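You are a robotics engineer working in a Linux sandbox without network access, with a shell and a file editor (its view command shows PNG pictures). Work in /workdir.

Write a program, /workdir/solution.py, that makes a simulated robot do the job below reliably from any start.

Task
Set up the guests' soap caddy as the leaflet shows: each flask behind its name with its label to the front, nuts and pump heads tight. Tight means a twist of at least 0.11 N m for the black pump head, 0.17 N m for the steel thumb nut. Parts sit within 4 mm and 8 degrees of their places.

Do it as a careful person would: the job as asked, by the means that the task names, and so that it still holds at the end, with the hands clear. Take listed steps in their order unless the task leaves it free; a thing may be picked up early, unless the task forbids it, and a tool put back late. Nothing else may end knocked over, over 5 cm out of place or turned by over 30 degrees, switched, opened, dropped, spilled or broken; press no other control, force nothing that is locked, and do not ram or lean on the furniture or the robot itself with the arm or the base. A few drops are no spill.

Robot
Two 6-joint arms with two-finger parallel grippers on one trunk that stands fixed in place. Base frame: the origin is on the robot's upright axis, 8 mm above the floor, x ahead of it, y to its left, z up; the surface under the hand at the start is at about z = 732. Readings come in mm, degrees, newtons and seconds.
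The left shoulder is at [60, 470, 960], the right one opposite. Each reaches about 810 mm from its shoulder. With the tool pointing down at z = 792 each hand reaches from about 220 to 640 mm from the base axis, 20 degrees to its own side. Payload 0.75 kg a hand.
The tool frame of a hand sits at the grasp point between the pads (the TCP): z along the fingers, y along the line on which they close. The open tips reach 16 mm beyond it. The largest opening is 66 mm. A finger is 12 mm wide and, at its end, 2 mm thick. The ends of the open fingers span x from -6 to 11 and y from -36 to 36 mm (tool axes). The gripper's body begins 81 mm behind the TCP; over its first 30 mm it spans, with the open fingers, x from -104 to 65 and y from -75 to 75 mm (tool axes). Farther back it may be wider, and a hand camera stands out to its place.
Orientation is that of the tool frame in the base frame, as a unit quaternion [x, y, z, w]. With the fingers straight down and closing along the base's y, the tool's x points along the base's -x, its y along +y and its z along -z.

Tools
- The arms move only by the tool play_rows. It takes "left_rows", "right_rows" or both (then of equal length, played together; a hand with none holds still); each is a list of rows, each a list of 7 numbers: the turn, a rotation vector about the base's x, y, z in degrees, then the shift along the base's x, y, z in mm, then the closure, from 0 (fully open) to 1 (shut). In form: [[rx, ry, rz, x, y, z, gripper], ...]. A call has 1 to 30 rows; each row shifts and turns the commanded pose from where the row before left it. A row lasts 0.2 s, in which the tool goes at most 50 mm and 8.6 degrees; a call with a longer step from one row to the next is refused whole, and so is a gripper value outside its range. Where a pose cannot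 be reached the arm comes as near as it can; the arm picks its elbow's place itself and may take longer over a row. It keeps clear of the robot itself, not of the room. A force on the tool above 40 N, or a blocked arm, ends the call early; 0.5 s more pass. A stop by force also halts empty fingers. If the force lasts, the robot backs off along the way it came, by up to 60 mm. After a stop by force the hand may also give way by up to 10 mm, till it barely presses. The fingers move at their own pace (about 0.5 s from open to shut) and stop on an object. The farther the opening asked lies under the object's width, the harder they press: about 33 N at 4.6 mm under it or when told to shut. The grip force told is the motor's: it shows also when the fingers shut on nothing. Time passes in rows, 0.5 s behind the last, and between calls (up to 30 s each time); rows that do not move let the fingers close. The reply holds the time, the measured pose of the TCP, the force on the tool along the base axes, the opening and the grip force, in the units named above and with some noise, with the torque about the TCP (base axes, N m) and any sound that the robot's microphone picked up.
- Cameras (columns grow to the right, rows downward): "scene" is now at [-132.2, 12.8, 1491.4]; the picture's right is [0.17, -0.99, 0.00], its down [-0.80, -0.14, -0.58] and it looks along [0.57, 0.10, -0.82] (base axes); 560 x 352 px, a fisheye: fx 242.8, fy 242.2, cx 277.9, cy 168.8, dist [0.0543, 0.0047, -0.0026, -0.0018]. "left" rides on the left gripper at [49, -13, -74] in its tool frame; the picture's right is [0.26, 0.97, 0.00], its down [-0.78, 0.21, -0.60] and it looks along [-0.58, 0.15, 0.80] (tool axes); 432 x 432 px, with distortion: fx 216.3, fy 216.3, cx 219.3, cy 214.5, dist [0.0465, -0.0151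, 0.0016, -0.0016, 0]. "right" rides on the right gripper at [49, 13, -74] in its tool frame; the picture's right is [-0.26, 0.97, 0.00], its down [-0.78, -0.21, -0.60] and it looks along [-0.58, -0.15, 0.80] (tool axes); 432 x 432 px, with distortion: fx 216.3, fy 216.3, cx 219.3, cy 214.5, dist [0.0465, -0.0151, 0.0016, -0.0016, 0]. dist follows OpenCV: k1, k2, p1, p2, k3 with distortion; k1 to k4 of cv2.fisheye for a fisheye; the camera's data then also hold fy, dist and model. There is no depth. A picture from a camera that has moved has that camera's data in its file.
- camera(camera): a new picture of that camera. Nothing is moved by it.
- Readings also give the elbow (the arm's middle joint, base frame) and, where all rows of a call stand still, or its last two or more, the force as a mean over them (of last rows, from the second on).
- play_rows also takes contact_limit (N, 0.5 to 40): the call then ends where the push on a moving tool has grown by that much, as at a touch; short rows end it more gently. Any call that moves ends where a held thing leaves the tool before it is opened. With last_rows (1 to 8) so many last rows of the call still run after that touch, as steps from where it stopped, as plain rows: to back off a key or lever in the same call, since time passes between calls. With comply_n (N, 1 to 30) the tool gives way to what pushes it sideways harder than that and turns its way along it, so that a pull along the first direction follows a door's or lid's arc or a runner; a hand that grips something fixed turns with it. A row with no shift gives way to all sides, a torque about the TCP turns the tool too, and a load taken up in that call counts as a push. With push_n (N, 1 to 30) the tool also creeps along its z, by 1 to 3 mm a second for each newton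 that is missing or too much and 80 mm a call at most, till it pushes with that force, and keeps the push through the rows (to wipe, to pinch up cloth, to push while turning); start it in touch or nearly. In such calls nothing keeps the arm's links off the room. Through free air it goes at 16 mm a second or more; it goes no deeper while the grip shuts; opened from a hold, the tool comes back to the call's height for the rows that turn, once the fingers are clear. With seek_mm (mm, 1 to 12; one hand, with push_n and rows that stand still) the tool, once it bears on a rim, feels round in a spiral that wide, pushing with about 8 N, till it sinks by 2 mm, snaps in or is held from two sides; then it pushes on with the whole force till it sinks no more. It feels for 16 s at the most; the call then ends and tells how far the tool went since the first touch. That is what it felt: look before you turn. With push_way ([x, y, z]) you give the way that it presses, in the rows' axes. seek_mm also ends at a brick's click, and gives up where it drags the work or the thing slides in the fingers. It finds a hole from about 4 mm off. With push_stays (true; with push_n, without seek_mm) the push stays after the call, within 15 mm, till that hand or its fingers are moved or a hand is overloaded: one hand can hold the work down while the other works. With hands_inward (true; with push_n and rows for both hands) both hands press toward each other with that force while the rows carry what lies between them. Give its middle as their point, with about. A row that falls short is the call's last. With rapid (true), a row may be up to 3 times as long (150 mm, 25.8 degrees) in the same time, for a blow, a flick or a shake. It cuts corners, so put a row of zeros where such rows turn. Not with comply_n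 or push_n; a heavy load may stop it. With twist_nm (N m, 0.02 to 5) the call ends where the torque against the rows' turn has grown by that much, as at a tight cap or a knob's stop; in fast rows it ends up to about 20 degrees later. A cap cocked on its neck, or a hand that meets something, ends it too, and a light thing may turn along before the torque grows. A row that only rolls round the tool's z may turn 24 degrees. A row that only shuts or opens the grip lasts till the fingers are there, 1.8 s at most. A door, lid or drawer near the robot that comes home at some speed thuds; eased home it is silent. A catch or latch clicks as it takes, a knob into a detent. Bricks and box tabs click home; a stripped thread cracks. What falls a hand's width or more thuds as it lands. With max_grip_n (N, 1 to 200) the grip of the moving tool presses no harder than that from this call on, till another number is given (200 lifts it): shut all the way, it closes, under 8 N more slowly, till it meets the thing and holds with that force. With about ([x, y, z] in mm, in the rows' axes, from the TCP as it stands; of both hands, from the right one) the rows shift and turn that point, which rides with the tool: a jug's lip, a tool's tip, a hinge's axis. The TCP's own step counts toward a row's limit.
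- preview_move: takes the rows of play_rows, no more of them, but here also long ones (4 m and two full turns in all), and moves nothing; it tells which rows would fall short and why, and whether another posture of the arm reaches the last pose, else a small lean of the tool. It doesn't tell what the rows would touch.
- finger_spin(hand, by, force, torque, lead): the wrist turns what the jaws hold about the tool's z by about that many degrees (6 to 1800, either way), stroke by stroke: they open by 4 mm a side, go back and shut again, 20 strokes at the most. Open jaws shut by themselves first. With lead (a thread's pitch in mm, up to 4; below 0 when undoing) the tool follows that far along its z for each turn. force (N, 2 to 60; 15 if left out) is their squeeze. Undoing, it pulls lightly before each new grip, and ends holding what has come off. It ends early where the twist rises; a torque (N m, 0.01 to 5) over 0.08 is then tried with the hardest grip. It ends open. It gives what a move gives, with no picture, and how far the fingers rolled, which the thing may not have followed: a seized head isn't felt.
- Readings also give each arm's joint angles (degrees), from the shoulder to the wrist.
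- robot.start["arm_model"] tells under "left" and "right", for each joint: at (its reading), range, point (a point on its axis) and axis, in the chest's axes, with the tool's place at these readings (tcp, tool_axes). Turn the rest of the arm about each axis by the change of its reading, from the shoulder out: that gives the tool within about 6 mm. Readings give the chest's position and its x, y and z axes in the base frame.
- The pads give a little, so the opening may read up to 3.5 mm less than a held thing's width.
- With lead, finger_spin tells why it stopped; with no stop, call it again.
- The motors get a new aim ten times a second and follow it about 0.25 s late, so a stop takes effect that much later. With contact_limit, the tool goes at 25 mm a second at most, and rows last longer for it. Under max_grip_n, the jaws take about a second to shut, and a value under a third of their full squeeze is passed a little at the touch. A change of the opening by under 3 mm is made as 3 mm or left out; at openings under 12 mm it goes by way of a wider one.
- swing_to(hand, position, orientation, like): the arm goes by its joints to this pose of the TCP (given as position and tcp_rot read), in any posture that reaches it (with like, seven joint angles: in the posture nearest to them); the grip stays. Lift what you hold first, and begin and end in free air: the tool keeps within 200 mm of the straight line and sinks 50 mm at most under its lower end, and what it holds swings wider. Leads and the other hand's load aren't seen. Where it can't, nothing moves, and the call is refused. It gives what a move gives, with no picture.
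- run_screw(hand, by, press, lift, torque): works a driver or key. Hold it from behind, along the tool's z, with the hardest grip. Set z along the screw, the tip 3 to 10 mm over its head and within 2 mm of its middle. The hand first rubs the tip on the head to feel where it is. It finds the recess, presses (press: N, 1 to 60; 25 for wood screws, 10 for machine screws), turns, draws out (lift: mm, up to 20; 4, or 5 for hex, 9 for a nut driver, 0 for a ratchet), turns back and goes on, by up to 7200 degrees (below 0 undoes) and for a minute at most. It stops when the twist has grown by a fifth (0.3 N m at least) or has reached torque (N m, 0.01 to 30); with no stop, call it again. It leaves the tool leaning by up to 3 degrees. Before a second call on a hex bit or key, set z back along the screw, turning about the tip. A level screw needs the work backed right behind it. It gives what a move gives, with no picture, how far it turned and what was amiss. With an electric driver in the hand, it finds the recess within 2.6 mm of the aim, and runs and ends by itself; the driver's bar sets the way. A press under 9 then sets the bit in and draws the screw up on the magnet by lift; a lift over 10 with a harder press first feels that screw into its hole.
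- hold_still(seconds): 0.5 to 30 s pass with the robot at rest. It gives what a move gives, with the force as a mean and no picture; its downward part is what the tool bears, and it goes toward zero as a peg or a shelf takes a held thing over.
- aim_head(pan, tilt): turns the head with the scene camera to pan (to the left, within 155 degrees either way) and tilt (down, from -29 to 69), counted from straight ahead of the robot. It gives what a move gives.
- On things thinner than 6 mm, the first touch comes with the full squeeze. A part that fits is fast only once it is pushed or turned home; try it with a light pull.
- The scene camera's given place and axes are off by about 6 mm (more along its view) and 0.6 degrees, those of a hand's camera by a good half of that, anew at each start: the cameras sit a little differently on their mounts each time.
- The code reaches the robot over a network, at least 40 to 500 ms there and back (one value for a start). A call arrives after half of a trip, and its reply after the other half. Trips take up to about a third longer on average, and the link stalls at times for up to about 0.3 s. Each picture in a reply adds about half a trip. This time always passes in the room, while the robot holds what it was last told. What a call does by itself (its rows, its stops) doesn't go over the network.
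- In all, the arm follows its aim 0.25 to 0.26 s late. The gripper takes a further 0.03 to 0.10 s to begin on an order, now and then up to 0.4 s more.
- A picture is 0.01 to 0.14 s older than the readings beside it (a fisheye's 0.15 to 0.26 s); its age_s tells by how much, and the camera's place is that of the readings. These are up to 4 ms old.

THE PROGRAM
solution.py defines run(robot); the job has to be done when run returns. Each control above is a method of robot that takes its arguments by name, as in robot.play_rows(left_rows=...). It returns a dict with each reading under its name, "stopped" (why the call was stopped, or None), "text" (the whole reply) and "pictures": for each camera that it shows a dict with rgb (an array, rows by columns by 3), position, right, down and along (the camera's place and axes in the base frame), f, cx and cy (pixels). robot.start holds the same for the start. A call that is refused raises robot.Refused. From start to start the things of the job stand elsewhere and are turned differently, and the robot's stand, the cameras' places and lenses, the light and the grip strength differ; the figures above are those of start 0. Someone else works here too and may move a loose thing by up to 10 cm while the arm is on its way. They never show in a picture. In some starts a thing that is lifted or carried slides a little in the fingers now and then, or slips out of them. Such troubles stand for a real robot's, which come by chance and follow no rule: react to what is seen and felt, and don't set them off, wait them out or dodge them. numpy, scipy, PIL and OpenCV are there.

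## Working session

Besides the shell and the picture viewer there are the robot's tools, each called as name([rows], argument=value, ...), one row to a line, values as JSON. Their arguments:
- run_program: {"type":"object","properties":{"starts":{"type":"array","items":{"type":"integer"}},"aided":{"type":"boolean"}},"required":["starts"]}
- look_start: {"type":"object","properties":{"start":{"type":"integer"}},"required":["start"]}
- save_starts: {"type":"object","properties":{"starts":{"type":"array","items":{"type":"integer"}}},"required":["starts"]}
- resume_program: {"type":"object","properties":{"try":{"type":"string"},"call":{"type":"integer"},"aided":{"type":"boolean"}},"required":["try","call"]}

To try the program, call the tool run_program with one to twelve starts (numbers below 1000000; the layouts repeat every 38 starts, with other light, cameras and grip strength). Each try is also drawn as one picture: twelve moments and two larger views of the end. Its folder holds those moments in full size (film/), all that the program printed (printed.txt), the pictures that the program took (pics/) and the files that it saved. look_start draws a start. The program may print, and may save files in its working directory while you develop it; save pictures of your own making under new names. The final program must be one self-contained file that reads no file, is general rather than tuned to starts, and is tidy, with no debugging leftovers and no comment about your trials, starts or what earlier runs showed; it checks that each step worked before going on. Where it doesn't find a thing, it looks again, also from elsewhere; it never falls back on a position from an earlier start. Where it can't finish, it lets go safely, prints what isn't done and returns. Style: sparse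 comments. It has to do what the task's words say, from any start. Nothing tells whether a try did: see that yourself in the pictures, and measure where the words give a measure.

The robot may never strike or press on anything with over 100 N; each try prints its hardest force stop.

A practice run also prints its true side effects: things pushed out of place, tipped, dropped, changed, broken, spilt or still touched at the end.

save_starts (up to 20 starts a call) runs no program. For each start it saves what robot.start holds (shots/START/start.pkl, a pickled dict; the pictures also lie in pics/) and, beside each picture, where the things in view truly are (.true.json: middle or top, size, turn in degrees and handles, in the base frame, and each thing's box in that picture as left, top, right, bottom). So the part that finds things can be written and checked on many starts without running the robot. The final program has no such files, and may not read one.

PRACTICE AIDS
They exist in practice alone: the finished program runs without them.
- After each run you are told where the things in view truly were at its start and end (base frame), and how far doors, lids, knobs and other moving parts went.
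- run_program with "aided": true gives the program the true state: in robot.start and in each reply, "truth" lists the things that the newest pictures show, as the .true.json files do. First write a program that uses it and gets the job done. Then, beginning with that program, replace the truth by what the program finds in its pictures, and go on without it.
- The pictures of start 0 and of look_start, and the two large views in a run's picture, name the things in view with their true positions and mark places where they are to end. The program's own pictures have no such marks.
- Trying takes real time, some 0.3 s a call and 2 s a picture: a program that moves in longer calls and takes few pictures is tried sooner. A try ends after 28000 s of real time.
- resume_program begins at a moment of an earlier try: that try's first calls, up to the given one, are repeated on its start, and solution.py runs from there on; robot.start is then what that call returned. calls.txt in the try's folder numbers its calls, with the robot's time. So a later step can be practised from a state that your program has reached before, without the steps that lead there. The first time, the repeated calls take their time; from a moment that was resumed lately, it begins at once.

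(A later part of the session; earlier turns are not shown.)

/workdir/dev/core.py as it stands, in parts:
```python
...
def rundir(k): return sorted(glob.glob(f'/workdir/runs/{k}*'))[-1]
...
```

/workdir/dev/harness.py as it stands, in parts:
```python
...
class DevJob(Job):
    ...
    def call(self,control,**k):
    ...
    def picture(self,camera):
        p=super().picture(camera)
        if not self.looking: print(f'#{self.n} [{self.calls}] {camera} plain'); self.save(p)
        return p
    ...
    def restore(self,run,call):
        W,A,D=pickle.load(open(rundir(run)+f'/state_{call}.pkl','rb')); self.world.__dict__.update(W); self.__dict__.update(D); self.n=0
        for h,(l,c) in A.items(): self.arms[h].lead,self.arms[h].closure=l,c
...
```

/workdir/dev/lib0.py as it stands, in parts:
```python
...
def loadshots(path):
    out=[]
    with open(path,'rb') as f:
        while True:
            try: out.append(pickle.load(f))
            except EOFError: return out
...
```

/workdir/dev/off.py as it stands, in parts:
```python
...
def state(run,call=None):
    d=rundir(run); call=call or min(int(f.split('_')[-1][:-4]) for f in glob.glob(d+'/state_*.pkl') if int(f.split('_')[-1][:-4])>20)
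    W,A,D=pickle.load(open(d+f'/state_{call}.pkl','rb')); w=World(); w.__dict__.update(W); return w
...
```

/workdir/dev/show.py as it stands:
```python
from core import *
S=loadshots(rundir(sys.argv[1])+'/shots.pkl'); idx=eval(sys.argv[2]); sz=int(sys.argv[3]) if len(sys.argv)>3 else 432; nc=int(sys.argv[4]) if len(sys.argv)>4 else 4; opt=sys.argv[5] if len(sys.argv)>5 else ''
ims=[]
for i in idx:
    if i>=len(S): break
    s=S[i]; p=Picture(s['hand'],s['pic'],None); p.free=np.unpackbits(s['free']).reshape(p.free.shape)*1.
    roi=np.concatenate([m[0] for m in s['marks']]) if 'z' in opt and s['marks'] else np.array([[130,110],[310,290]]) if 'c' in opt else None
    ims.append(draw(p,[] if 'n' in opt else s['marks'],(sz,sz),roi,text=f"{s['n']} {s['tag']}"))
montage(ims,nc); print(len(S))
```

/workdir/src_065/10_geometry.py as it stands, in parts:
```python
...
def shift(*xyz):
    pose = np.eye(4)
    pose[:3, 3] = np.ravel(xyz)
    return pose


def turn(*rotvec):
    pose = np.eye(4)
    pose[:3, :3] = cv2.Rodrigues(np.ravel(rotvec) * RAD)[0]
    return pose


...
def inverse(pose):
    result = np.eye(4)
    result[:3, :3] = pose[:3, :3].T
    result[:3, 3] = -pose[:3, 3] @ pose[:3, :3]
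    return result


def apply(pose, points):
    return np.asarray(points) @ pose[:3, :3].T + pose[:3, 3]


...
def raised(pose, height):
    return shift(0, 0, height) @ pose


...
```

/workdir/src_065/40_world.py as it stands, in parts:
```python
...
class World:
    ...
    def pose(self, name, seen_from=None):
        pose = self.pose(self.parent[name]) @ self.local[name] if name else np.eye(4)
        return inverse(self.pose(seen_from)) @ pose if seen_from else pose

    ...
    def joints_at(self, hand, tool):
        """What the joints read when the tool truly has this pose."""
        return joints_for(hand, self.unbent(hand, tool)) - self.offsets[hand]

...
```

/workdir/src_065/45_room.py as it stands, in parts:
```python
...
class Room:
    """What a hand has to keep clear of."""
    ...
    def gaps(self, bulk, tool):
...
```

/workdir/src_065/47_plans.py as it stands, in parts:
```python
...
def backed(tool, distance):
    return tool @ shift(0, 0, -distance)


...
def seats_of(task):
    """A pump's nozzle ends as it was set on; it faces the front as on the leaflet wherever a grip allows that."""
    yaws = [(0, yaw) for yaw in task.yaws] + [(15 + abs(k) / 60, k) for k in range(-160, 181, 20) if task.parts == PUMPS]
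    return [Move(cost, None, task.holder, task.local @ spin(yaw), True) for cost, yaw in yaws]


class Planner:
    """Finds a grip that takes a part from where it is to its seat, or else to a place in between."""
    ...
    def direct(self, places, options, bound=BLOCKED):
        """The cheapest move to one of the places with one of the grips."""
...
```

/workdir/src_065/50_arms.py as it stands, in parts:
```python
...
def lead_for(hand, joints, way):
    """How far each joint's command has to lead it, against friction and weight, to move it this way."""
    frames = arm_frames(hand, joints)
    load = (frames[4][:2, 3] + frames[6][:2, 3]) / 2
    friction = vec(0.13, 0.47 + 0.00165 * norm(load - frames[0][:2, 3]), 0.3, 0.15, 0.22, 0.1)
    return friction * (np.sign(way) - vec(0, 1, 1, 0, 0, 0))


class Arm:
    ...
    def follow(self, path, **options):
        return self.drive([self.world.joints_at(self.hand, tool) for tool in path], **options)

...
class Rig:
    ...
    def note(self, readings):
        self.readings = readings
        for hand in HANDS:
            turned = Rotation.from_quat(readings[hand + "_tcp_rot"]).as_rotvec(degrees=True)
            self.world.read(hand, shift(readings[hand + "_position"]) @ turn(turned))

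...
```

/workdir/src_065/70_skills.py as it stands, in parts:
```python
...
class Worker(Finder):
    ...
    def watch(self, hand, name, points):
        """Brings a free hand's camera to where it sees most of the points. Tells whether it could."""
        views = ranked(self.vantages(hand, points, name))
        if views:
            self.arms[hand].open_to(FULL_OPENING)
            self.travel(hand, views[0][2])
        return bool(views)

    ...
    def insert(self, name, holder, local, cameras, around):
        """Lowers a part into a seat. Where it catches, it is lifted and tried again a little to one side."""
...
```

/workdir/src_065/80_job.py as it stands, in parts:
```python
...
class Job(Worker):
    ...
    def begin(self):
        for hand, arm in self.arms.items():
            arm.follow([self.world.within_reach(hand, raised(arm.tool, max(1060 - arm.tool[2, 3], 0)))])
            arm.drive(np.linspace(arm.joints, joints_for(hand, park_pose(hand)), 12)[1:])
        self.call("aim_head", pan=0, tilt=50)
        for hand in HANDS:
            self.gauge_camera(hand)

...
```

```bash
cd /workdir; cat src/45_room.py src/47_plans.py; cat dev/off.py
```

```text
# ---------------------------------------------------------------- room to move

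def surface_points(solids, spacing=5):
    rng, points = np.random.default_rng(0), []
    for solid in solids:
        hull = ConvexHull(solid.points)
        found = [np.linspace(a, b, int(norm(a - b) / 2) + 2) for a, b in solid.ends]
        for corners in solid.points[hull.simplices]:
            area = norm(np.cross(corners[1] - corners[0], corners[2] - corners[0])) / 2
            found.append(rng.dirichlet((1, 1, 1), int(area / spacing ** 2)) @ corners)
        found = np.concatenate(found)
        for hole in solid.holes:
            found = found[(found @ hole.planes[:, :3].T + hole.planes[:, 3]).max(1) > 0.01]
        points.append(found[np.unique(np.round(found / spacing), axis=0, return_index=True)[1]])
    return np.concatenate(points)


class Bulk:
    """Convex pieces in the tool's frame, each with the distance that it should keep from things."""

    def __init__(self, opening, load=None):
        pieces = [(solid.points, 15) for solid in HAND]
        for side in (-1, 1):
            tip, joint = box((-2, 9), (0, 2), (16,)), box((-6.5, 11.5), (1.5, 6.5), (3,))
            knuckle = box((-22, 21), (6, 25), (-40,))
            for points, want in ((np.r_[tip, joint], 2), (np.r_[joint, knuckle], 6),
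                                 (np.r_[knuckle, box(27.5, (7, 26.5), (-79, -50))], 10)):
                pieces.append(((points + [0, opening / 2, 0]) * [1, side, 1], want))
        if load is not None:
            pieces.append((load, 12))
        planes = [np.unique(ConvexHull(points).equations.round(4), axis=0) for points, _ in pieces]
        self.planes = np.array([np.resize(k, (max(map(len, planes)), 4)) for k in planes], np.float32)
        self.corners = np.array([np.resize(points, (16, 3)) for points, _ in pieces])
        self.want = vec(*[want for _, want in pieces])


def hand_points(tool, opening):
    fingers = [(FINGER_POINTS + [0, opening / 2, 0]) * [1, side, 1] for side in (-1, 1)]
    return apply(tool, np.concatenate([HAND_POINTS, *fingers]))


def arm_points(hand, tool, opening):
    frames = arm_frames(hand, joints_for(hand, tool))
    return np.r_[hand_points(tool, opening), apply(frames[2], FOREARM_POINTS)]


POINTS = {name: surface_points(solids) for name, solids in SHAPES.items()}
CORNERS = {name: box(*zip(points.min(0), points.max(0))) for name, points in POINTS.items()}
HAND_POINTS, FINGER_POINTS = surface_points(HAND, 12), surface_points(FINGERS[1])
FOREARM_POINTS = surface_points([Solid(box(60, 60, (-40, FOREARM)))], 20)
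# The edge of the robot's own platform, with the distance that the arms keep from it.
PLATFORM_POINTS = surface_points([Solid(box((130, 184), 610, (765, 842)))], 8)


class Room:
    """What a hand has to keep clear of."""

    def __init__(self, world, without=(), more=()):
        clouds = [apply(world.pose(name), POINTS[name]) for name in world.things() if name not in without]
        points = np.concatenate([PLATFORM_POINTS, *clouds, *more])
        self.points = points[np.argsort(points[:, 2])].astype(np.float32)
        self.heights, self.floor = self.points[:, 2].copy(), world.pose("table")[2, 3]

    def gaps(self, bulk, tool):
        corners = apply(tool, bulk.corners)
        gaps = corners[..., 2].min(1) - self.floor
        near = self.points[np.searchsorted(self.heights, np.float32(self.floor + gaps.min() - 40)):]
        low, high = corners.min((0, 1)) - 40, corners.max((0, 1)) + 40
        near = near[(near[:, 1] > low[1]) & (near[:, 1] < high[1]) & (near[:, 0] > low[0]) & (near[:, 0] < high[0])]
        planes = (bulk.planes @ inverse(tool)).astype(np.float32)
        return np.minimum(gaps, (planes[..., :3] @ near.T + planes[..., 3:]).max(1).min(1, initial=40))

    def crowding(self, bulk, tool, extra=0):
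        gaps = self.gaps(bulk, tool)
        return BLOCKED if gaps.min() < 0 else np.sum(np.maximum(1 - gaps / (bulk.want + extra), 0) ** 2) * 3


def route(world, room, bulk, hand, goal):
    """Joint angles along a clear way to a tool pose, by a lazily checked road map; None if there is none."""
    rng, scale, start = np.random.default_rng(0), vec(9, 9, 6, 3.5, 3.5, 1.6), world.pose(hand)
    nodes = [world.joints_at(hand, start), world.joints_at(hand, goal)]
    vias = [raised(end, height) for end in (start, goal) for height in (30, 70, 120, 180, 250)]
    vias += [end @ shift(0, 0, -back) for end in (start, goal) for back in (40, 100)]
    for share in np.clip(rng.uniform(-0.3, 1.3, 50), 0, 1):
        between = world.tool_at(hand, nodes[0] + share * (nodes[1] - nodes[0]))
        vias.append(shift(rng.uniform((-130, -80, 0), (50, 80, 240))) @ between)
    vias = [world.within_reach(hand, via) for via in vias]
    nodes = np.array(nodes + [world.joints_at(hand, via) for via in vias if world.strain(hand, via) < BLOCKED])
    lengths = norm((nodes[:, None] - nodes) * scale, axis=2)
    tight = np.array([0, 0] + [room.crowding(bulk, world.tool_at(hand, q), 18) for q in nodes[2:]])
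    costs, checked = lengths + 40 + 30 * (tight[:, None] + tight), {}

    def between(i, j, stride):
        return np.linspace(nodes[i], nodes[j], int(lengths[i, j] / stride) + 2)[1:]

    for _ in range(600):
        before, path = dijkstra(costs, indices=0, return_predecessors=True)[1], [1]
        while path[0] != 0:
            path.insert(0, before[path[0]])
        edges = list(zip(path, path[1:]))
        fresh = [edge for edge in edges if frozenset(edge) not in checked]
        if not fresh:
            clear = all(checked[frozenset(edge)] < BLOCKED for edge in edges)
            return np.concatenate([between(*edge, 45) for edge in edges]) if clear else None
        (i, j), total = fresh[0], 0
        for q in rng.permutation(between(i, j, 22)[:-1]):
            total += room.crowding(bulk, world.tool_at(hand, q), 18)
            if total >= BLOCKED:
                break
        checked[frozenset((i, j))] = total
        costs[i, j] = costs[j, i] = costs[i, j] + 60 * total
    return None
# ---------------------------------------------------------------- choosing grips

# width: between the pads; opening: of the jaws around it; tips: height of the fingertips on the part.
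# Heights over its seat: lift, from where it comes straight down; entry, where it can catch; inside, where it is past that.
Handling = namedtuple("Handling", "width opening tips lift entry inside", defaults=(0, 0, 0))
HANDLING = {"dish": Handling(1.5, 17.5, 4.8, 26, 5.5, 2.2), "flask": Handling(23, 43, 126.5, 56, 34.5, 29),
            "plate": Handling(42, 53, -3, 40, 21, 11.5), "nut": Handling(23, 37, 4.5, 25, 3, 1.5),
            "pump": Handling(31.5, 44, 4.5, 118, 8, 4), "pump's top": Handling(21, 34, 38.5),
            "pump's tube": Handling(3.5, 22, -35), "plate's holes": Handling(37, 56, 0)}
Grip = namedtuple("Grip", "hand handling lean tool")
# aside: the displacements that take the part out from under something before it is lifted.
Move = namedtuple("Move", "cost grip holder local final aside", defaults=(BLOCKED, None, None, None, False, [np.eye(4)]))
LEANS = (0, 10, 20, 30, 38, 45, 52, -10, -20, -30, -38)
FLAT_LEANS = (60, 70, 80, 90, 105, 120, 135, -50, -65, -80, -95, -115)
UPTURNED_LEANS = (160, 180, -135, -142)
APPROACH = 56
NOZZLE = np.linspace((0, -12, 43), (0, -28, 40), 6)
bulk_for = functools.cache(Bulk)


def kind(name):
    return name.split()[-1]


def lift_from(holder, name):
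    return 28 if holder in ("table", "rest") else HANDLING[kind(name)].lift


def backed(tool, distance):
    return tool @ shift(0, 0, -distance)


def hold_at(point, bearing, lean):
    """A tool pose that points toward the bearing as it leans, with its lowest fingertip corner level with the point."""
    rise = max((16 - PAD[2]) * np.cos(lean * RAD) + 5.5 * abs(np.sin(lean * RAD)), 5.5)
    return shift(point + rise * UP) @ spin(bearing) @ turn(0, -lean, 0) @ DOWNWARD @ shift(-PAD)


def holds(part):
    """Tool poses in the part's frame, with their leans, extra costs and the piece that is gripped."""
    tips = HANDLING[part].tips
    if part == "dish":
        for x, y, higher, bearing, lean in itertools.product((-35, 0, 35), (-17.3, 17.3), (0, 2.7), (0, 180), LEANS):
            yield hold_at(vec(x, y, tips + higher), bearing, lean), lean, abs(x) / 15 + higher / 2, part
    elif part == "plate":
        for x, aslant, bearing, lean in itertools.product((-20, 0, 20), (-20, -14, -8, 0, 8, 14, 20), (0, 180), LEANS):
            slanted = shift(x, 0, 3) @ turn(aslant, 0, 0) @ shift(0, 0, -3 - 0.27 * abs(aslant))
            yield slanted @ hold_at(tips * UP, bearing, lean), lean, abs(x) / 5 + abs(aslant) / 6, part
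            if not aslant:
                yield hold_at(vec(x, 0, 2.8), bearing, lean), lean, abs(x) / 5 + 4, part
        for x, height, bearing, lean in itertools.product((-31, 31), (-1, 2.8), (90, 270), (0, 10, -10, 20, -20, 30, -30)):
            yield hold_at(vec(x, 0, height), bearing, lean), lean, 2 + height / 2 + abs(lean) / 15, "plate's holes"
    else:
        for bearing, lean in itertools.product(range(0, 360, 15), LEANS + FLAT_LEANS + UPTURNED_LEANS * (part == "nut")):
            yield hold_at(tips * UP * (part != "nut" or abs(lean) < 110), bearing, lean), lean, (lean < 0) / 2, part
            if part == "pump":
                yield hold_at(HANDLING["pump's top"].tips * UP, bearing, lean), lean, (lean < 0) / 2 + 1, "pump's top"
            for lower in (0, 30) if part == "pump" and abs(lean) > 75 else ():
                yield hold_at((HANDLING["pump's tube"].tips - lower) * UP, bearing, lean), lean, 3 + lower / 30, "pump's tube"


def tipped(seat, grip, offset):
    """The dish over its seat with one corner low, the one across from the fingers and away from the shoulder."""
    corner = -np.sign(vec(apply(inverse(seat), SHOULDER[grip.hand])[0], grip.tool[1, 3], 0))
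    return shift(offset * corner + 5 * UP) @ turn(-10 * corner[1], 3 * corner[0], 0)


def overhang(grip):
    """How far the fingertips reach below the upright part."""
    return max(-apply(grip.tool, box((-2, 9), grip.handling.width / 2, (16,)))[:, 2].min(), 0)


def nozzle_gap(tool, opening):
    """Between a pump's nozzle and the fingers of a tool that is given in the pump's frame."""
    fingers = bulk_for(opening).planes[len(HAND):]
    return (fingers[..., :3] @ apply(inverse(tool), NOZZLE).T + fingers[..., 3:]).max(1).min() - 3


@functools.cache
def ways_to_hold(name):
    """Grips with their costs."""
    found = []
    for tool, lean, cost, piece in holds(kind(name)):
        handling = HANDLING[piece]
        planes, own = bulk_for(handling.opening).planes, apply(inverse(tool), POINTS[name][::3])
        if name in FLASKS + PUMPS and (planes[..., :3] @ own.T + planes[..., 3:]).max(1).min() < 1:
            continue
        if name in PUMPS:
            gap = min(nozzle_gap(backed(tool, k), handling.opening) for k in (0, 15, 30, 45))
            if gap < 3.5 or nozzle_gap(tool, handling.width) < 1.5:
                continue
            cost += max(9 - gap, 0) / 8
        cost += (lean / 40) ** 2 if lean in LEANS else 2.2 + abs(lean) / 40
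        found += [(cost, Grip(hand, handling, lean, tool)) for hand in HANDS]
    return found


def ranked(options):
    return sorted((option for option in options if option[0] < BLOCKED), key=lambda option: option[0])


def some(options, count):
    """The best of the ranked options and a sample of the rest."""
    return options[:count] + options[count::len(options) // count + 1]


def vacant(world, pose, but=None):
    return all(norm(world.pose(name)[:3, 3] - pose[:3, 3]) > 20 for name in world.things() if name != but)


def cheaper(*moves):
    return min(moves, key=lambda move: move.cost)


def seats_of(task):
    """A pump's nozzle ends as it was set on; it faces the front as on the leaflet wherever a grip allows that."""
    yaws = [(0, yaw) for yaw in task.yaws] + [(15 + abs(k) / 60, k) for k in range(-160, 181, 20) if task.parts == PUMPS]
    return [Move(cost, None, task.holder, task.local @ spin(yaw), True) for cost, yaw in yaws]


class Planner:
    """Finds a grip that takes a part from where it is to its seat, or else to a place in between."""

    def __init__(self, world, name, held=None, shunned=()):
        self.world, self.name, self.room = world, name, Room(world, [name])
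        self.exits, self.leeway = ([], 4 + overhang(held) * (name not in PUMPS)) if held else (self.ways_out(), 0)
        options = [(cost + shunned.count(grip[:3]), grip) for cost, grip in ways_to_hold(name)]
        self.first = [(0, held)] if held else self.usable(self.exits, options)

    def ways_out(self):
        """The part's present place, with the ways that free it."""
        world, is_pump = self.world, self.name in PUMPS
        here, pose = Move(0, None, world.parent[self.name], world.local[self.name]), world.pose(self.name)
        own = apply(pose, POINTS[self.name])
        above = self.room.points[self.room.heights > own[:, 2].min() + 17]
        overhead, around, found = cKDTree(above[:, :2]), cKDTree(above), []
        if here.holder not in ("table", "rest") or overhead.query(own[:, :2])[0].min() > 5:
            return [here]

        def caught(points):
            return enclosed(SHAPES["stand"][2:], world.pose("stand"), points).sum() if "stand" in world.local else 0

        rise, margin = (7, 18) if is_pump else (3, 8)
        first_gap = around.query(own + rise * UP)[0].min()
        for bearing, veer in itertools.product(range(0, 360, 15), (0,) if is_pump else (0, -0.5, 0.5, -1, 1)):
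            way = apply(spin(bearing + heading(pose[:3, 2]) * is_pump), (1, 0, 0))
            # It is not sure on which side of a near thing a pump's tube lies, so that is drawn out lengthwise.
            cost, aside = abs(veer) / 2 + 10 * np.sin(bearing * RAD) ** 2 * (is_pump and first_gap < 8), []
            for distance in range(0, 160, 4):
                aside.append(nudged(pose, np.r_[veer * distance * UP, distance * way + rise * UP]) @ inverse(pose))
                moved = apply(aside[-1], own)
                gap = around.query(moved, distance_upper_bound=20)[0].min()
                cost += 0.08 + max(12 - gap, 0) / 40 + 3 * (gap < min(first_gap - 1.5, 5) or caught(moved) > caught(own))
                if cost > 25 or abs(veer) * distance > 30:
                    break
                if overhead.query(moved[:, :2], distance_upper_bound=20)[0].min() > margin:
                    found.append(here._replace(cost=cost, aside=aside))
                    break
        return ranked(found)[:6] or [here._replace(cost=25)]

    def reaching(self, place, options):
        """Adds to each grip's cost that of reaching a place with it. Also gives tool poses that have to be clear."""
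        pose, final = self.world.pose(place.holder) @ place.local, kind(self.name) * place.final
        costs, grips = zip(*options)
        tools = pose @ np.array([tipped(pose, grip, 3) @ grip.tool if final == "dish" else grip.tool for grip in grips])
        back, left = APPROACH * (not final or final in THREADS), np.array([grip.hand == "left" for grip in grips])

        def strain(poses):
            result = np.zeros(len(poses))
            result[left], result[~left] = self.world.strain("left", poses[left]), self.world.strain("right", poses[~left])
            return result

        lifted = raised(place.aside[-1] @ tools, lift_from(place.holder, self.name))
        costs = 2 * sum(map(strain, (tools, lifted, backed(tools, back)))) + costs + place.cost + BLOCKED * (tools[:, 2, 2] > 0)
        if final == "plate":
            costs += (np.maximum(np.abs(tools[:, 2, 1]) / RAD - 8, 0) / 2.5) ** 2
            costs += [BLOCKED * (grip.handling != HANDLING["plate"] or overhang(grip) > 16) for grip in grips]
        if final in THREADS:
            costs += np.minimum(strain(pose @ spin(-45) @ inverse(pose) @ tools), 0.5 if final == "pump" else 3)
        return costs, np.stack([tools, raised(place.aside[-1] @ tools, 25), backed(tools, back / 2)], axis=1)

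    def crowded(self, cost, grip, tools):
        for tool in tools:
            if cost < BLOCKED:
                cost += self.room.crowding(bulk_for(grip.handling.opening), raised(tool, self.leeway))
        return cost

    def usable(self, places, options):
        """The grips that work at one of the places, the cheapest first."""
        costs, tools = map(np.array, zip(*[self.reaching(place, options) for place in places]))
        return ranked((min(self.crowded(costs[i, k], grip, tools[i, k]) for i in np.argsort(costs[:, k])[:3]), grip)
                      for k, (_, grip) in enumerate(options))

    def direct(self, places, options, bound=BLOCKED):
        """The cheapest move to one of the places with one of the grips."""
        move = Move(bound)
        for place in places if options else ():
            costs, tools = self.reaching(place, options)
            for k in some(sorted(np.nonzero(costs < move.cost)[0], key=costs.item), 25):
                if costs[k] < move.cost:
                    grip = options[k][1]
                    move = cheaper(move, place._replace(cost=self.crowded(costs[k], grip, tools[k]), grip=grip))
        return move

    def by_way_of(self, stops, last, move):
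        """A move to a stop from which one of the last grips goes on, if both are cheaper than the given move."""
        legs = [(self.reaching(stop, self.first)[0].min(), self.reaching(stop._replace(cost=0), last)[0].min(), stop)
                for stop in some(stops, 400)]
        for least, rest, stop in some(ranked((there + onward, onward, stop) for there, onward, stop in legs), 60):
            there = self.direct([stop] * int(least < move.cost), self.first, move.cost - rest - 0.3)
            if there.grip:
                onward = self.direct([stop._replace(cost=0)], last, move.cost - there.cost)
                move = there._replace(cost=there.cost + onward.cost) if onward.grip else move
        return move

    def best(self, seats):
        lying = tilt_of(self.world.pose(self.name)) > 45
        if lying:
            seats = seats + [stop._replace(cost=stop.cost + 2) for stop in some(self.stops(), 40)]
        move = self.direct(seats, self.first)
        if not self.first or move.cost < min(self.first[0][0], 6 * lying) + 3 + 3 * lying:
            return move
        last = self.usable(seats, [option for option in ways_to_hold(self.name) if option[0] < 5])
        if last and not lying:
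            move = self.by_way_of(self.stops(), last, move)
        if last and kind(self.name) in LYING and (lying or move.cost > 15):
            move = self.by_way_of(self.free_spots(LYING[kind(self.name)]), last, move)
        if not move.grip and self.name in NUTS and tilt_of(self.world.pose(self.name)) > 135:
            slanted = [(0, grip) for _, grip in ways_to_hold(self.name) if grip.lean == 135]
            move = self.by_way_of(self.free_spots(TUMBLED_NUT[1:2]), slanted, move)
        return move

    def stops(self):
        """Where the part can be left upright for a while."""
        world, name = self.world, self.name
        if name == "plate" and "rest" in world.local:
            return [Move(4, None, "rest", shift(0, y, REST_TOP) @ spin(yaw)) for y in (0, -12, 12, -18, 18)
                    for yaw in (0, 180)] + self.free_spots([np.eye(4)])
        if name not in PUMPS:
            return self.free_spots([np.eye(4)])
        return [Move(2, None, task.holder, task.local @ spin(yaw)) for task in STEPS[-1] for yaw in range(0, 360, 20)
                if vacant(world, world.pose(task.holder) @ task.local, name)]

    def free_spots(self, attitudes):
        """Places on the bare table, which cost more far away and close to other things."""
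        tree, here, found = cKDTree(self.room.points[::3, :2]), self.world.pose(self.name)[:2, 3], []
        yaws = range(0, 360, 45)
        for x, y in itertools.product(range(250, 580, 40), range(-600, 601, 40)):
            if cv2.pointPolygonTest(self.world.table_edge, (x, y), True) > 90:
                for attitude, yaw in itertools.product(attitudes, yaws):
                    spot = shift(x, y, 0) @ spin(yaw) @ attitude
                    gap = tree.query(apply(spot, POINTS[self.name][::7])[:, :2], distance_upper_bound=60)[0].min()
                    if gap > 20:
                        found.append(Move(2.5 + max(55 - gap, 0) / 15 + norm(here - (x, y)) / 600, None, "table", spot))
        return ranked(found)


def best_stroke(world, name, options, wanted):
    """Of the grips with costs, the one that turns the part best clockwise, and how far it can."""
    room, pose, known = Room(world, [name]), world.pose(name), {}

    def possible(grip, angle):
        tool = spin(-angle) @ grip.tool
        key = (*grip[:3], round(heading(tool[:3, 1]) / 7.5) % 48)
        if key not in known:
            tools = [backed(pose @ tool, k) for k in (0, APPROACH / 2, APPROACH)]
            known[key] = (all(world.strain(grip.hand, at) < 0.9 for at in tools[::2])
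                          and all(room.crowding(bulk_for(grip.handling.opening), at) < 1.5 for at in tools))
        return known[key]

    strokes = []
    for cost, grip in options:
        angle = next((k for k in np.arange(0, 250, 7.5) if not possible(grip, k)), 250) - 7.5
        strokes.append(((min(angle, wanted) + angle / 1000) / (1.5 + cost), grip, min(angle, wanted)))
    return max(strokes, key=lambda stroke: stroke[0])[1:]
from core import *
def state(run,call=None):
    d=rundir(run); call=call or min(int(f.split('_')[-1][:-4]) for f in glob.glob(d+'/state_*.pkl') if int(f.split('_')[-1][:-4])>20)
    W,A,D=pickle.load(open(d+f'/state_{call}.pkl','rb')); w=World(); w.__dict__.update(W); return w
def why(w,name,n=12,hand=None):
    room=Room(w,[name]); out=[]
    for c,g in ways_to_hold(name):
        if hand and g.hand!=hand: continue
        t=w.pose(name)@g.tool; J=[w.joints_at(g.hand,a) for a in (t,raised(t,28),backed(t,56))]
        m=min(np.minimum(j-JOINT_LOW,JOINT_HIGH-j).min() for j in J); gaps=np.min([room.gaps(bulk_for(g.handling.opening),a) for a in (t,raised(t,25),backed(t,28))],axis=0)
        out.append((-min(m,3)-min(gaps.min(),3),g.hand,g.lean,g.tool[:3,3],J[0],m,gaps.min(),gaps.argmin()))
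    for o in sorted(out,key=lambda k:k[0])[:n]: print(*o[1:5],'margin %.0f gap %.0f piece %d'%o[5:])
class Off(Job):
    def __init__(self,run,call=None):
        d=rundir(run); self.dir=d; cs=sorted(int(f.split('_')[-1][:-4]) for f in glob.glob(d+'/state_*.pkl')); call=call or cs[0]
        self.S=[s for s in loadshots(d+'/shots.pkl') if int(s['tag'][1:].split(']')[0])>call]
        class R: start=self.S[0]['reply']
        super().__init__(R); W,A,D=pickle.load(open(d+f'/state_{call}.pkl','rb')); self.world.__dict__.update(W); self.__dict__.update(D); self.scores=[]; self.txt=[]
    def snap(self,camera): return Picture(camera,self.cur['pic'],self.readings)
    def pics(self,S):
        out=[]
        for s in S: self.cur=s; self.note(s['reply']); out.append(self.picture(s['hand']))
        self.T={t['name']+str(np.round(np.array(t['centre'])/20)):t for s in S for t in s['truth'] or []}.values()
        return out
    def tour_pics(self):
        i=next(k for k,s in enumerate(self.S) if s['hand']=='scene'); j=next((k for k,s in enumerate(self.S) if k>i and (s['tag'].split()[2:] or s['hand']=='scene')),None)
        return self.pics(self.S[i:j])
    def tried(self,name,v): self.scores.append((v,self.world.pose(name)[:3,3]))
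    def search(self,pics,name):
        self.scores=[]; ok=super().search(pics,name); w=self.world
        if not self.scores: return ok
        v,p=max(self.scores,key=lambda k:k[0]); o=[k for k,q in self.scores if norm(p-q)>25]
        c=[tpose(t) for t in self.T if KIND.get(t['name'],'?') in name]; e=min([norm(k[:3,3]-p) for k in c],default=0)
        self.txt.append(f'{name[:2] if name in FLASKS else kind(name)[:2]} {v*100:.0f}'+(f'/{max(o)*100:.0f}' if o else '')+('' if ok else ' NO')+(f' e{e:.0f}' if e>14 else '')); return ok
```

```bash
cd /workdir/dev; cat > t21.py <<'E'
from off import *
w=state('065_start429',40); room=Room(w,['dish'])
C=loadshots(rundir('065_start429')+'/calls.pkl')
for c in C:
    if 34<=c[0]<=41:
        t=c[4]['left']; print(c[0],t[:3,3],t[:3,0],t[:3,2],room.gaps(bulk_for(17.5),t),c[3]['left_elbow'],c[3]['left_joint angles'])
        if c[0]==38:
            for k in (5,10,15,20): 
                tt=backed(t,-k); print('   ',k,room.gaps(bulk_for(17.5),tt)[:5], [np.round(apply(tt,s.points)[np.argmin(apply(tt,s.points)[:,0])]) for s in HAND])
E
timeout 100 python3 t21.py; timeout 100 python3 show.py 065_start429 "[11,12,13,14]" 432 4 n
```

```text
34 [262.4 425.1 798.2] [-0.5  0.8  0.3] [-0.2  0.3 -0.9] [ 2.3 16.4 36.5 19.6 40.  39.3 35.8 35.  27.8 12.9 13.4] [160.1, 419.9, 1244.9] [26.4, 10.2, 0.0, 139.7, -18.4, 47.3, -19.8]
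36 [257.  429.3 793.9] [-0.5  0.8  0.3] [-0.2  0.3 -0.9] [ 6.1 18.9 31.3 24.4 40.  35.2 31.4 32.1 32.5 15.8 16.9] [158.0, 422.0, 1246.0] [26.1, 9.6, 0.0, 141.8, -19.0, 45.2, -20.4]
38 [253.5 436.6 769.3] [-0.5  0.8  0.3] [-0.2  0.3 -0.9] [-0.7 18.2 26.  22.2 35.2 24.3 22.6 27.5 24.2 18.1 16.1] [181.1, 414.1, 1235.0] [24.8, 14.6, 0.0, 143.0, -21.4, 39.5, -18.7]
    5 [-0.7 18.2 23.4 22.2 31.7] [array([191., 396., 847.]), array([232., 420., 849.]), array([232., 410., 896.]), array([266., 368., 846.]), array([213., 453., 863.])]
    10 [-0.7 18.2 20.2 22.2 28.6] [array([190., 397., 842.]), array([231., 422., 844.]), array([231., 412., 891.]), array([265., 370., 842.]), array([212., 455., 858.])]
    15 [-0.7 18.2 19.5 22.2 25.8] [array([189., 399., 837.]), array([230., 423., 840.]), array([230., 413., 887.]), array([264., 371., 837.]), array([211., 456., 854.])]
    20 [ 0.1 18.2 18.9 22.2 23. ] [array([188., 400., 832.]), array([229., 425., 835.]), array([229., 415., 882.]), array([263., 373., 832.]), array([210., 458., 849.])]
40 [262.  441.  760.3] [-0.5  0.8  0.3] [-0.1  0.3 -1. ] [ 6.7 11.5 21.7  9.7 28.4 14.6 25.4 29.7 15.7 14.6 13.2] [187.1, 415.9, 1233.1] [23.1, 15.6, 0.0, 143.9, -24.5, 34.5, -11.7]
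41 [261.8 441.1 760.7] [-0.5  0.8  0.3] [-0.1  0.3 -1. ] [ 6.4 11.4 21.9 10.2 29.2 15.1 25.  30.2 16.1 15.1 13. ] [187.1, 415.9, 1233.1] [23.1, 15.5, 0.0, 143.9, -24.4, 34.7, -12.3]
357
```

View /workdir/pics/m.png

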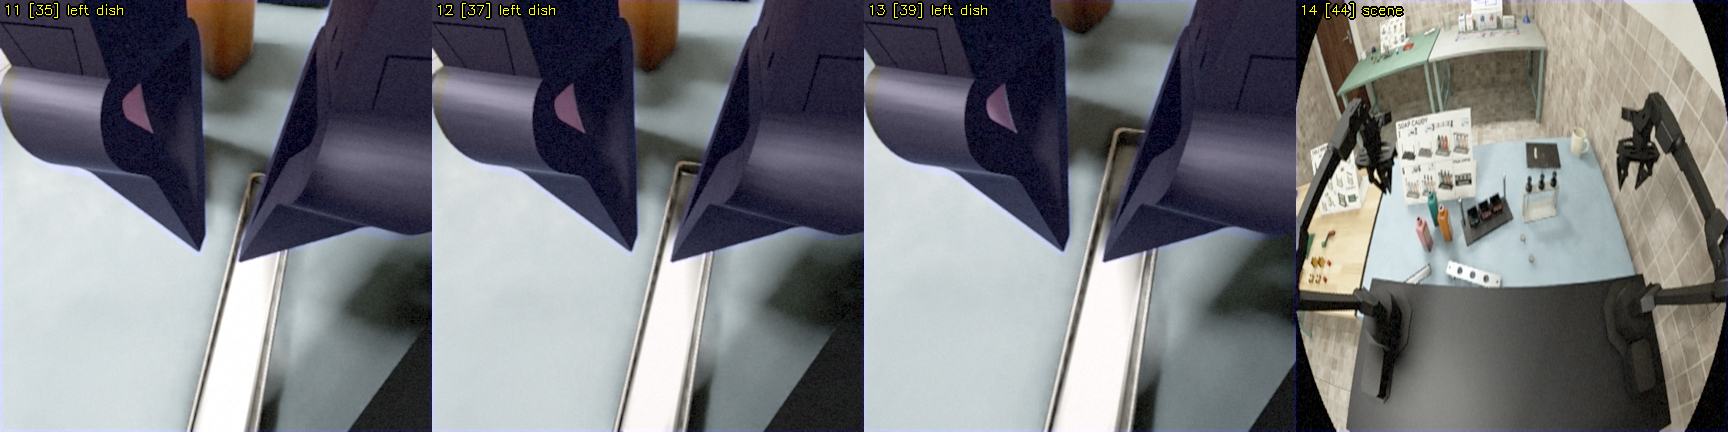

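```bash
cd /workdir/dev; sed -n '33,43p' ../runs/065_start429/calls.txt | cut -c1-200; cat > t22.py <<'E'
from off import *
P=PLATFORM_POINTS
for d in sorted(sum((glob.glob(f'/workdir/runs/{p}*') for p in sys.argv[1:]),[])):
    best=[]
    for c in loadshots(d+'/calls.pkl'):
        for h in HANDS:
            if h+'_rows' in c[2]:
                t=c[4][h]
                if t[0,3]>330 or t[2,3]>900: continue
                r=c[3]; rd=shift(r[h+'_position'])@turn(Rotation.from_quat(r[h+'_tcp_rot']).as_rotvec(degrees=True))
                g=[]
                for tt in (t,rd):
                    pl=bulk_for(round(r[h+'_grip_width']/4)*4).planes@inverse(tt); G=(pl[...,:3]@P.T+pl[...,3:]).max(1).min(1); g.append((round(G.min(),1),int(G.argmin())))
                best.append((g[0],g[1],c[0],h[0],int(t[1,3]),bool(r['stopped'])))
    best.sort()
    if best and best[0][0][0]<7: print(d[14:],[tuple(map(str,b)) for b in best[:2]])
E
timeout 500 python3 t22.py 06 | sed "s/np.float64//g; s/np.float32//g; s/'//g" | cut -c1-200
```

```text
33 89.0 s play_rows
34 93.2 s play_rows
35 93.4 s camera
36 95.1 s play_rows
37 95.3 s camera
38 96.9 s play_rows
39 97.1 s camera
40 98.6 s play_rows
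41 100.0 s play_rows
42 101.5 s play_rows
43 105.8 s play_rows
062_start403 [(((3.6), 0), ((0.3), 0), 252, l, 99, False), (((3.6), 0), ((0.4), 0), 251, l, 99, False)]
062_start404 [(((3.5), 0), ((3.0), 0), 268, r, -4, False), (((3.6), 0), ((3.1), 0), 267, r, -4, False)]
062_start408 [(((4.5), 0), ((2.6), 0), 40, l, 310, False), (((4.5), 0), ((2.6), 0), 41, l, 310, False)]
062_start413 [(((6.6), 5), ((5.6), 6), 229, r, -41, False), (((8.2), 6), ((7.7), 7), 230, r, -41, False)]
062_start414 [(((-1.2), 0), ((-3.4), 0), 218, l, 12, False), (((-1.2), 0), ((-3.3), 0), 219, l, 12, False)]
063_start404 [(((1.8), 0), ((0.9), 0), 304, r, -7, False), (((1.8), 0), ((0.9), 0), 305, r, -7, False)]
063_start412 [(((5.2), 0), ((-0.2), 0), 227, l, 27, False), (((5.3), 0), ((-0.2), 0), 228, l, 27, False)]
063_start414 [(((0.4), 0), ((-2.4), 0), 227, l, 13, False), (((0.4), 0), ((-2.4), 0), 228, l, 13, False)]Traceback (most recent call last):
  File "/workdir/dev/t22.py", line 5, in <module>
    for c in loadshots(d+'/calls.pkl'):
             ~~~~~~~~~^^^^^^^^^^^^^^^^
  File "/workdir/dev/lib0.py", line 73, in loadshots
    with open(path,'rb') as f:
         ~~~~^^^^^^^^^^^
FileNotFoundError: [Errno 2] No such file or directory: '/workdir/runs/063_start418/calls.pkl'
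```

```bash
cd /workdir/dev; sed -i "s|^    best=\[\]|    best=[]\n    if not os.path.exists(d+'/calls.pkl'): continue|" t22.py; timeout 550 python3 t22.py 04 05 063 064 065 | sed "s/np.float64//g; s/np.float32//g; s/'//g; s/[()]//g" | cut -c1-70
```

```text
041_start381 [-3.7, 0, -5.9, 0, 259, r, -102, False, -3.5, 0, -5.7, 0,
041_start383 [5.2, 0, 2.1, 0, 207, l, 99, False, 5.6, 0, 0.5, 0, 209, 
052_start381 [-3.4, 0, -4.7, 0, 355, r, -107, False, -3.2, 0, -4.6, 0,
052_start384 [4.8, 0, 12.4, 9, 271, l, 27, False, 5.1, 0, 12.3, 0, 273
052_start385 [2.1, 6, 1.1, 7, 651, r, -50, False, 2.6, 0, 5.6, 7, 652,
052_start389 [2.9, 0, 3.1, 0, 316, r, -109, False, 3.1, 0, 3.1, 0, 315
052_start390 [2.4, 0, 1.3, 0, 262, l, 74, False, 4.8, 0, 3.3, 0, 263, 
053_start393 [6.7, 0, 8.8, 0, 43, l, 302, False, 8.8, 0, 10.9, 0, 41, 
054_start391 [-0.0, 0, -0.2, 0, 40, l, 436, False, 0.4, 0, 0.3, 0, 41,
054_start393 [-2.6, 10, -3.9, 10, 270, l, 40, False, -2.4, 6, -5.6, 7,
054_start399 [-9.3, 2, -7.9, 2, 403, r, -198, False, -8.7, 2, -6.3, 2,
063_start404 [1.8, 0, 0.9, 0, 304, r, -7, False, 1.8, 0, 0.9, 0, 305, 
063_start412 [5.2, 0, -0.2, 0, 227, l, 27, False, 5.3, 0, -0.2, 0, 228
063_start414 [0.4, 0, -2.4, 0, 227, l, 13, False, 0.4, 0, -2.4, 0, 228
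064_start404 [1.9, 0, 1.8, 0, 260, r, 0, False, 2.2, 0, 2.0, 0, 259, r
064_start419 [2.3, 0, -1.6, 0, 389, r, -128, False, 3.1, 0, -0.6, 0, 3
064_start422 [5.8, 0, 5.8, 0, 305, l, 25, False, 6.1, 0, 5.7, 0, 304, 
064_start423 [6.9, 6, 8.4, 6, 598, r, -237, False, 7.5, 6, 9.1, 6, 599
065_start428 [4.4, 0, 5.4, 0, 273, l, 71, False, 4.4, 0, 5.4, 0, 274, 
065_start429 [1.8, 0, 1.7, 0, 76, l, 448, False, 2.0, 0, 1.2, 0, 79, l
065_start435 [3.6, 4, 4.2, 4, 245, r, -94, False, 3.6, 4, 4.3, 4, 246,
```

```bash
cd /workdir/dev; cat > t23.py <<'E'
from off import *
S=loadshots(rundir('065_start429')+'/shots.pkl')
for i in (11,12,13,14,25,26,27):
    s=S[i]; print(i,[(t['centre'],t['yaw']) for t in s['truth'] if 'dish' in t['name']], apply(inverse(s['poses']['dish'])@s['poses']['left'],vec(3.5,0,16)) if 'dish' in s['poses'] else '')
for run,rg in (('065_start429',(38,40,41,74,75,76,77)),('054_start391',(38,39,40,41,42))):
  for c in loadshots(rundir(run)+'/calls.pkl'):
    if c[0] in rg:
        t=c[4]['left']; r=c[3]; p=apply(t,HAND[0].points); print(c[0],t[:3,3],t[:3,2],r['left_joint angles'],r['left_torque'],p[np.argmin(p[:,0])])
print(JOINT_LOW,JOINT_HIGH)
E
timeout 100 python3 t23.py | cut -c1-220
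```

```text
11 [([234.0, 435.0, 738.0], -61.0)] [-20.4 -20.2  54. ]
12 [([234.0, 435.0, 738.0], -61.0)] [-12.9 -16.4  50.7]
13 [([234.0, 435.0, 738.0], -61.0)] [ -4.5 -17.3  26. ]
14 [([234.0, 435.0, 738.0], -61.0)] [-41.1 -15.2 349.4]
25 [([234.0, 435.0, 738.0], -61.0)] [-20.5 -20.3  58.7]
26 [([234.0, 435.0, 738.0], -61.0)] [-13.5 -17.2  50. ]
27 [([234.0, 435.0, 738.0], -61.0)] [ -5.  -17.6  25. ]
38 [253.5 436.6 769.3] [-0.2  0.3 -0.9] [24.8, 14.6, 0.0, 143.0, -21.4, 39.5, -18.7] [0.12, 0.16, 0.08] [191.5 394.3 851.3]
40 [262.  441.  760.3] [-0.1  0.3 -1. ] [23.1, 15.6, 0.0, 143.9, -24.5, 34.5, -11.7] [-0.3, -0.99, 0.03] [197.6 394.4 838. ]
41 [261.8 441.1 760.7] [-0.1  0.3 -1. ] [23.1, 15.5, 0.0, 143.9, -24.4, 34.7, -12.3] [-0.21, -0.75, 0.01] [197.3 395.1 838.7]
74 [248.  449.6 751.7] [-0.2  0.3 -0.9] [22.3, 17.7, 0.0, 145.1, -24.6, 33.9, 163.1] [0.08, 0.21, 0.08] [185.9 407.5 833.6]
75 [247.8 449.5 751.6] [-0.2  0.3 -0.9] [22.5, 17.7, 0.0, 145.2, -24.9, 33.9, 163.6] [-0.19, -0.08, 0.02] [185.6 406.9 833.2]
76 [245.8 448.4 752.7] [-0.2  0.3 -0.9] [23.1, 17.5, 0.0, 145.2, -24.5, 34.7, 163.4] [-0.14, -0.11, -0.07] [184.2 405.6 834.8]
77 [245.9 448.9 752.9] [-0.2  0.3 -0.9] [22.9, 17.5, 0.0, 145.2, -24.5, 34.7, 163.4] [0.14, 0.12, 0.08] [184.3 406.1 834.9]
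38 [253.3 432.8 779. ] [-0.1  0.2 -1. ] [18.9, 6.7, 0.0, 148.9, -15.9, 31.3, -28.9] [0.07, 0.19, 0.05] [183.9 402.5 860.4]
40 [250.  436.9 761.1] [-0.1  0.1 -1. ] [17.8, 10.9, 0.0, 149.9, -17.6, 26.2, -28.0] [0.06, 0.28, 0.03] [180.9 407.3 843. ]
41 [250.9 437.3 761.9] [-0.1  0.1 -1. ] [17.6, 10.6, 0.0, 149.9, -17.7, 26.2, -28.2] [-0.06, -0.13, -0.06] [181.4 407.9 843.5]
42 [250.5 437.5 762.7] [-0.1  0.2 -1. ] [17.9, 10.5, 0.0, 149.9, -18.0, 26.5, -27.1] [-0.13, -0.21, 0.01] [181.2 406.8 844.1]
[-150.  -95.   32. -165.   15. -167.] [150.  67. 165. 165. 121. 167.]
```

```bash
cd /workdir/dev; cat > t24.py <<'E'
from off import *
w=state(sys.argv[1],int(sys.argv[2])); name=sys.argv[3]
p=Planner(w,name); task=next(t for s in STEPS for t in s if name in t.parts)
for c,g in p.first[:14]:
    m=p.direct(seats_of(task),[(c,g)]); t=w.pose(name)@g.tool
    print(round(c,1),round(m.cost,1),g.hand,g.lean,apply(g.tool,PAD),np.min([p.room.gaps(bulk_for(g.handling.opening),a) for a in (t,raised(t,25),backed(t,28),backed(t,14))],axis=0)[:5],w.joints_at(g.hand,t))
E
timeout 200 python3 t24.py 065_start429 32 dish; grep -n "def strain" -A16 ../src/40_world.py; cat t_plan3.py par.sh
```

```text
6.9 6.9 left -20 [  0.  -17.3  14.2] [ 2.  17.6 19.  21.  21.1] [-23.3  19.3 143.9  24.9  34.   15. ]
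7.2 7.2 left -20 [  0.  -17.3  16.9] [ 2.9 18.1 19.8 21.  22.5] [-23.3  18.7 143.9  24.5  34.6  15.4]
7.9 7.9 left 0 [-35.  -17.3  15.5] [ 4.2 18.1 30.9 21.  19.3] [-17.6  13.4 149.7   4.4  15.8  39.5]
8.9 8.9 left 0 [-35.  -17.3  12.8] [ 4.2 18.1 29.1 21.  19.3] [-17.5  14.1 149.7   4.5  15.1  39.4]
9.2 9.2 left 0 [-35.  -17.3  15.5] [ 2.8 26.4 32.9  9.6 16. ] [ -16.2   13.   150.7    4.4   15.3 -139.2]
145:    def strain(self, hand, tool):
146-        """A cost that grows near the joints' limits."""
147-        joints = self.joints_at(hand, tool)
148-        margin = np.minimum(joints - JOINT_LOW, JOINT_HIGH - joints)
149-        return np.sum(np.maximum(1 - margin / vec(5, 6, 16, 10, 10, 6), 0) ** 2 + BLOCKED * (margin < 0), axis=-1)
from t_plan2 import *
part=sys.argv[2]
for s in eval(sys.argv[1]):
    t0=time.time(); w=mkworld(s); rng=np.random.default_rng(s)
    for i,k in enumerate(NUTS if part=='nut' else FLASKS[s%3:][:1]):
        if k not in w.local: continue
        att=TUMBLED_NUT[1+i] if part=='nut' else LYING['flask'][s%4]; room=Room(w,[k]); tree=cKDTree(room.points); p=w.local[k][:3,3]
        for _ in range(100):
            l=shift(p+np.r_[rng.normal(size=2)*30,0])@spin(rng.uniform(0,360))@att
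            if tree.query(apply(w.pose('table')@l,POINTS[k]))[0].min()>5: break
        w.place(k,l,np.ones(6),'table')
    print(s,' | '.join(simulate(w,[part],True)),f'{time.time()-t0:.0f}s',flush=True)
#!/bin/bash
# par.sh script "expr-of-starts" args
s=$1; L=$2; shift; shift
timeout 560 python3 /workdir/dev/$s "($L)[0::2]" "$@" > /workdir/dev/o1.txt 2>&1 &
timeout 560 python3 /workdir/dev/$s "($L)[1::2]" "$@" > /workdir/dev/o2.txt 2>&1
wait; cat /workdir/dev/o1.txt /workdir/dev/o2.txt
```

```bash
cd /workdir; cat dev/mkdev.sh; cat > solution.py <<'E'
import sys
sys.path.insert(0,'/workdir/dev')
from harness import *
def run(robot):
    job=DevJob(robot); job.restore('065_start429',40); job.note(robot.start); a=job.arms['left']; a.closure=0.73
    a.lead=lead_for('left',a.joints,vec(1,1,1,1,-1,-1))
    def rep(tag):
        r=job.readings; t=a.tool; p=apply(t,HAND[0].points)
        print(tag,t[:3,3],r['left_joint angles'],r['left_wrist_force'],r['left_torque'],p[np.argmin(p[:,0])],(r['stopped'] or '')[:60])
    t0=a.tool
    for k in range(2,22,2):
        s=a.follow([backed(t0,-k)],touching=True); rep(k)
        if s: print(job.readings['text']); break
    job.watch('right',None,apply(a.tool,HAND[0].points)); job.picture('right'); job.call('aim_head',pan=55,tilt=60); job.picture('scene')
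E
```

```text
#!/bin/bash
# mkdev.sh [resume-tuple]
cat > /workdir/solution.py <<EOT
import sys; sys.path.insert(0,'/workdir/dev')
from harness import *
def run(robot): devrun(robot,${2:-7000},${1:-None},${3:-None})
EOT
```

resume_program(try="065_start429", call=38)

```text
start 429: the program ran to its end; ended at 122 s after 16 calls; force stops 1, the hardest at 40 N; side effects: caddy conditioner is still touched; picture: runs/066_start429/film.png
truly, at the start (base frame, mm): black bottle caddy middle [457.0, 102.0, 804.0], turned -65.0 degrees; steel drip dish middle [234.0, 435.0, 738.0], turned -61.0 degrees; teal shampoo flask middle [456.0, 365.0, 802.0], turned 16.0 degrees; pink conditioner flask middle [356.0, 396.0, 802.0], turned -13.0 degrees; orange shower gel flask middle [395.0, 294.0, 802.0], turned 2.0 degrees; silver lock plate middle [252.0, 153.0, 748.0], turned -101.0 degrees; steel thumb nut middle [383.0, -77.0, 739.0], turned 22.0 degrees; steel thumb nut middle [309.0, -112.0, 739.0], turned -121.0 degrees; black pump head middle [480.0, -107.0, 820.0], turned -81.0 degrees; black pump head middle [490.0, -168.0, 820.0], turned -81.0 degrees; black pump head middle [500.0, -230.0, 820.0], turned -81.0 degrees; grey drying stand middle [497.0, -167.0, 788.0], turned -81.0 degrees; grey plate rest middle [252.0, 153.0, 738.0], turned -101.0 degrees; soap caddy leaflet middle [641.0, 391.0, 863.0], turned -85.0 degrees
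truly, at the end (base frame, mm): black bottle caddy middle [457.0, 102.0, 804.0], turned -65.0 degrees; steel drip dish middle [234.0, 435.0, 738.0], turned -61.0 degrees; teal shampoo flask middle [456.0, 365.0, 802.0], turned 16.0 degrees; pink conditioner flask middle [360.0, 400.0, 803.0], turned -12.0 degrees; orange shower gel flask middle [395.0, 294.0, 802.0], turned 2.0 degrees; silver lock plate middle [252.0, 153.0, 748.0], turned -101.0 degrees; steel thumb nut middle [383.0, -77.0, 739.0], turned 22.0 degrees; steel thumb nut middle [309.0, -112.0, 739.0], turned -121.0 degrees; black pump head middle [480.0, -107.0, 820.0], turned -81.0 degrees; black pump head middle [490.0, -168.0, 820.0], turned -81.0 degrees; black pump head middle [500.0, -230.0, 820.0], turned -81.0 degrees; grey plate rest middle [252.0, 153.0, 738.0], turned -101.0 degrees; soap caddy leaflet middle [641.0, 391.0, 863.0], turned -85.0 degrees
[255.8 437.9 765.8] [24.5, 15.2, 0.0, 143.2, -22.4, 38.0, -17.3] [-0.8, 0.1, 8.7] [0.01, -0.76, -0.04] [192.8 395.3 846.8] 
6 [256.4 437.6 765.4] [24.5, 15.3, 0.0, 143.2, -22.4, 37.8, -16.8] [-1.7, 0.3, 14.2] [-0.05, -0.93, 0.07] [193.5 394.5 846.2] 
8 [257.6 437.3 764. ] [24.5, 15.3, 0.0, 143.5, -23.0, 36.8, -16.1] [-1.2, 0.3, 19.3] [-0.36, -1.89, -0.01] [193.5 394.8 844.2] 
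10 [257.4 438.6 763.9] [24.1, 15.4, 0.0, 143.5, -23.0, 36.8, -16.2] [-4.8, 1.0, 22.0] [-0.35, -1.65, 0.09] [193.6 395.7 844.1] 
12 [258.9 438.5 762.4] [24.1, 15.6, 0.0, 143.5, -23.5, 36.3, -14.9] [-1.7, 1.6, 27.6] [-0.26, -2.05, 0.1] [194.6 394.9 841.9] 
14 [259.2 438.6 762.2] [24.1, 15.6, 0.0, 143.5, -23.6, 36.1, -14.9] [-1.0, -0.6, 30.7] [-0.3, -2.34, 0.14] [194.9 395.1 841.8] 
16 [260.6 439.5 761.5] [23.7, 15.7, 0.0, 143.5, -24.0, 35.7, -14.2] [-4.1, 1.0, 34.5] [-0.38, -2.82, 0.17] [196.2 395.2 840.6] 
18 [261.6 439.1 760.7] [23.7, 15.8, 0.0, 143.6, -24.3, 35.0, -13.4] [-3.8, 1.3, 38.7] [-0.4, -2.98, 0.19] [196.8 394.7 839.2] 
!! [50] play_rows stopped in row 3 (left hand): the force on the tool passed its limit at 40 N (the readings are from after the stop); the commanded pose is now the measured one []
20 [262.1 439.6 760.8] [23.5, 15.7, 0.0, 143.7, -24.6, 34.8, -12.5] [-3.0, 2.1, 7.2] [-0.35, -0.97, 0.0] [197.3 394.2 838.8] stopped in row 3 (left hand): the force on the tool passed i
time: 109.8
left_position: [266.5, 431.7, 761.9]
left_tcp_rot: [0.478, 0.864, 0.11, -0.111]
left_wrist_force: [-3.0, 2.1, 7.2]
left_mean force: [-3.78, 1.89, 40.58]
left_torque: [-0.35, -0.97, 0.0]
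left_grip_width: 17.9
left_grip_force: 0.0
left_joint angles: [23.5, 15.7, 0.0, 143.7, -24.6, 34.8, -12.5]
left_elbow: [187.0, 414.8, 1233.0]
right_position: [266.8, -412.1, 1095.1]
right_tcp_rot: [0.001, 1.0, 0.002, 0.005]
right_wrist_force: [0.3, -0.2, -1.7]
right_mean force: [3.9, 1.23, 3.75]
right_torque: [0.09, -0.17, 0.01]
right_grip_width: 66.1
right_grip_force: 0.0
right_joint angles: [15.6, -27.3, 0.0, 109.5, 0.0, 97.3, 15.7]
right_elbow: [-20.9, -492.9, 1253.9]
left joints allow a turn about the tool's z of: [160.0, -190.0]
chest position: [-0.1, 0.0, 960.1]
chest axes: [[1.0, 0.0, 0.0001], [0.0, 1.0, 0.0001], [-0.0001, -0.0001, 1.0]]
head pan, tilt: [0.0, 50.0]
stops so far: 1, the hardest at 40 N
stopped in row 3 (left hand): the force on the tool passed its limit at 40 N (the readings are from after the stop); the commanded pose is now the measured one
#0 [54] right plain
#1 [56] scene plain
```

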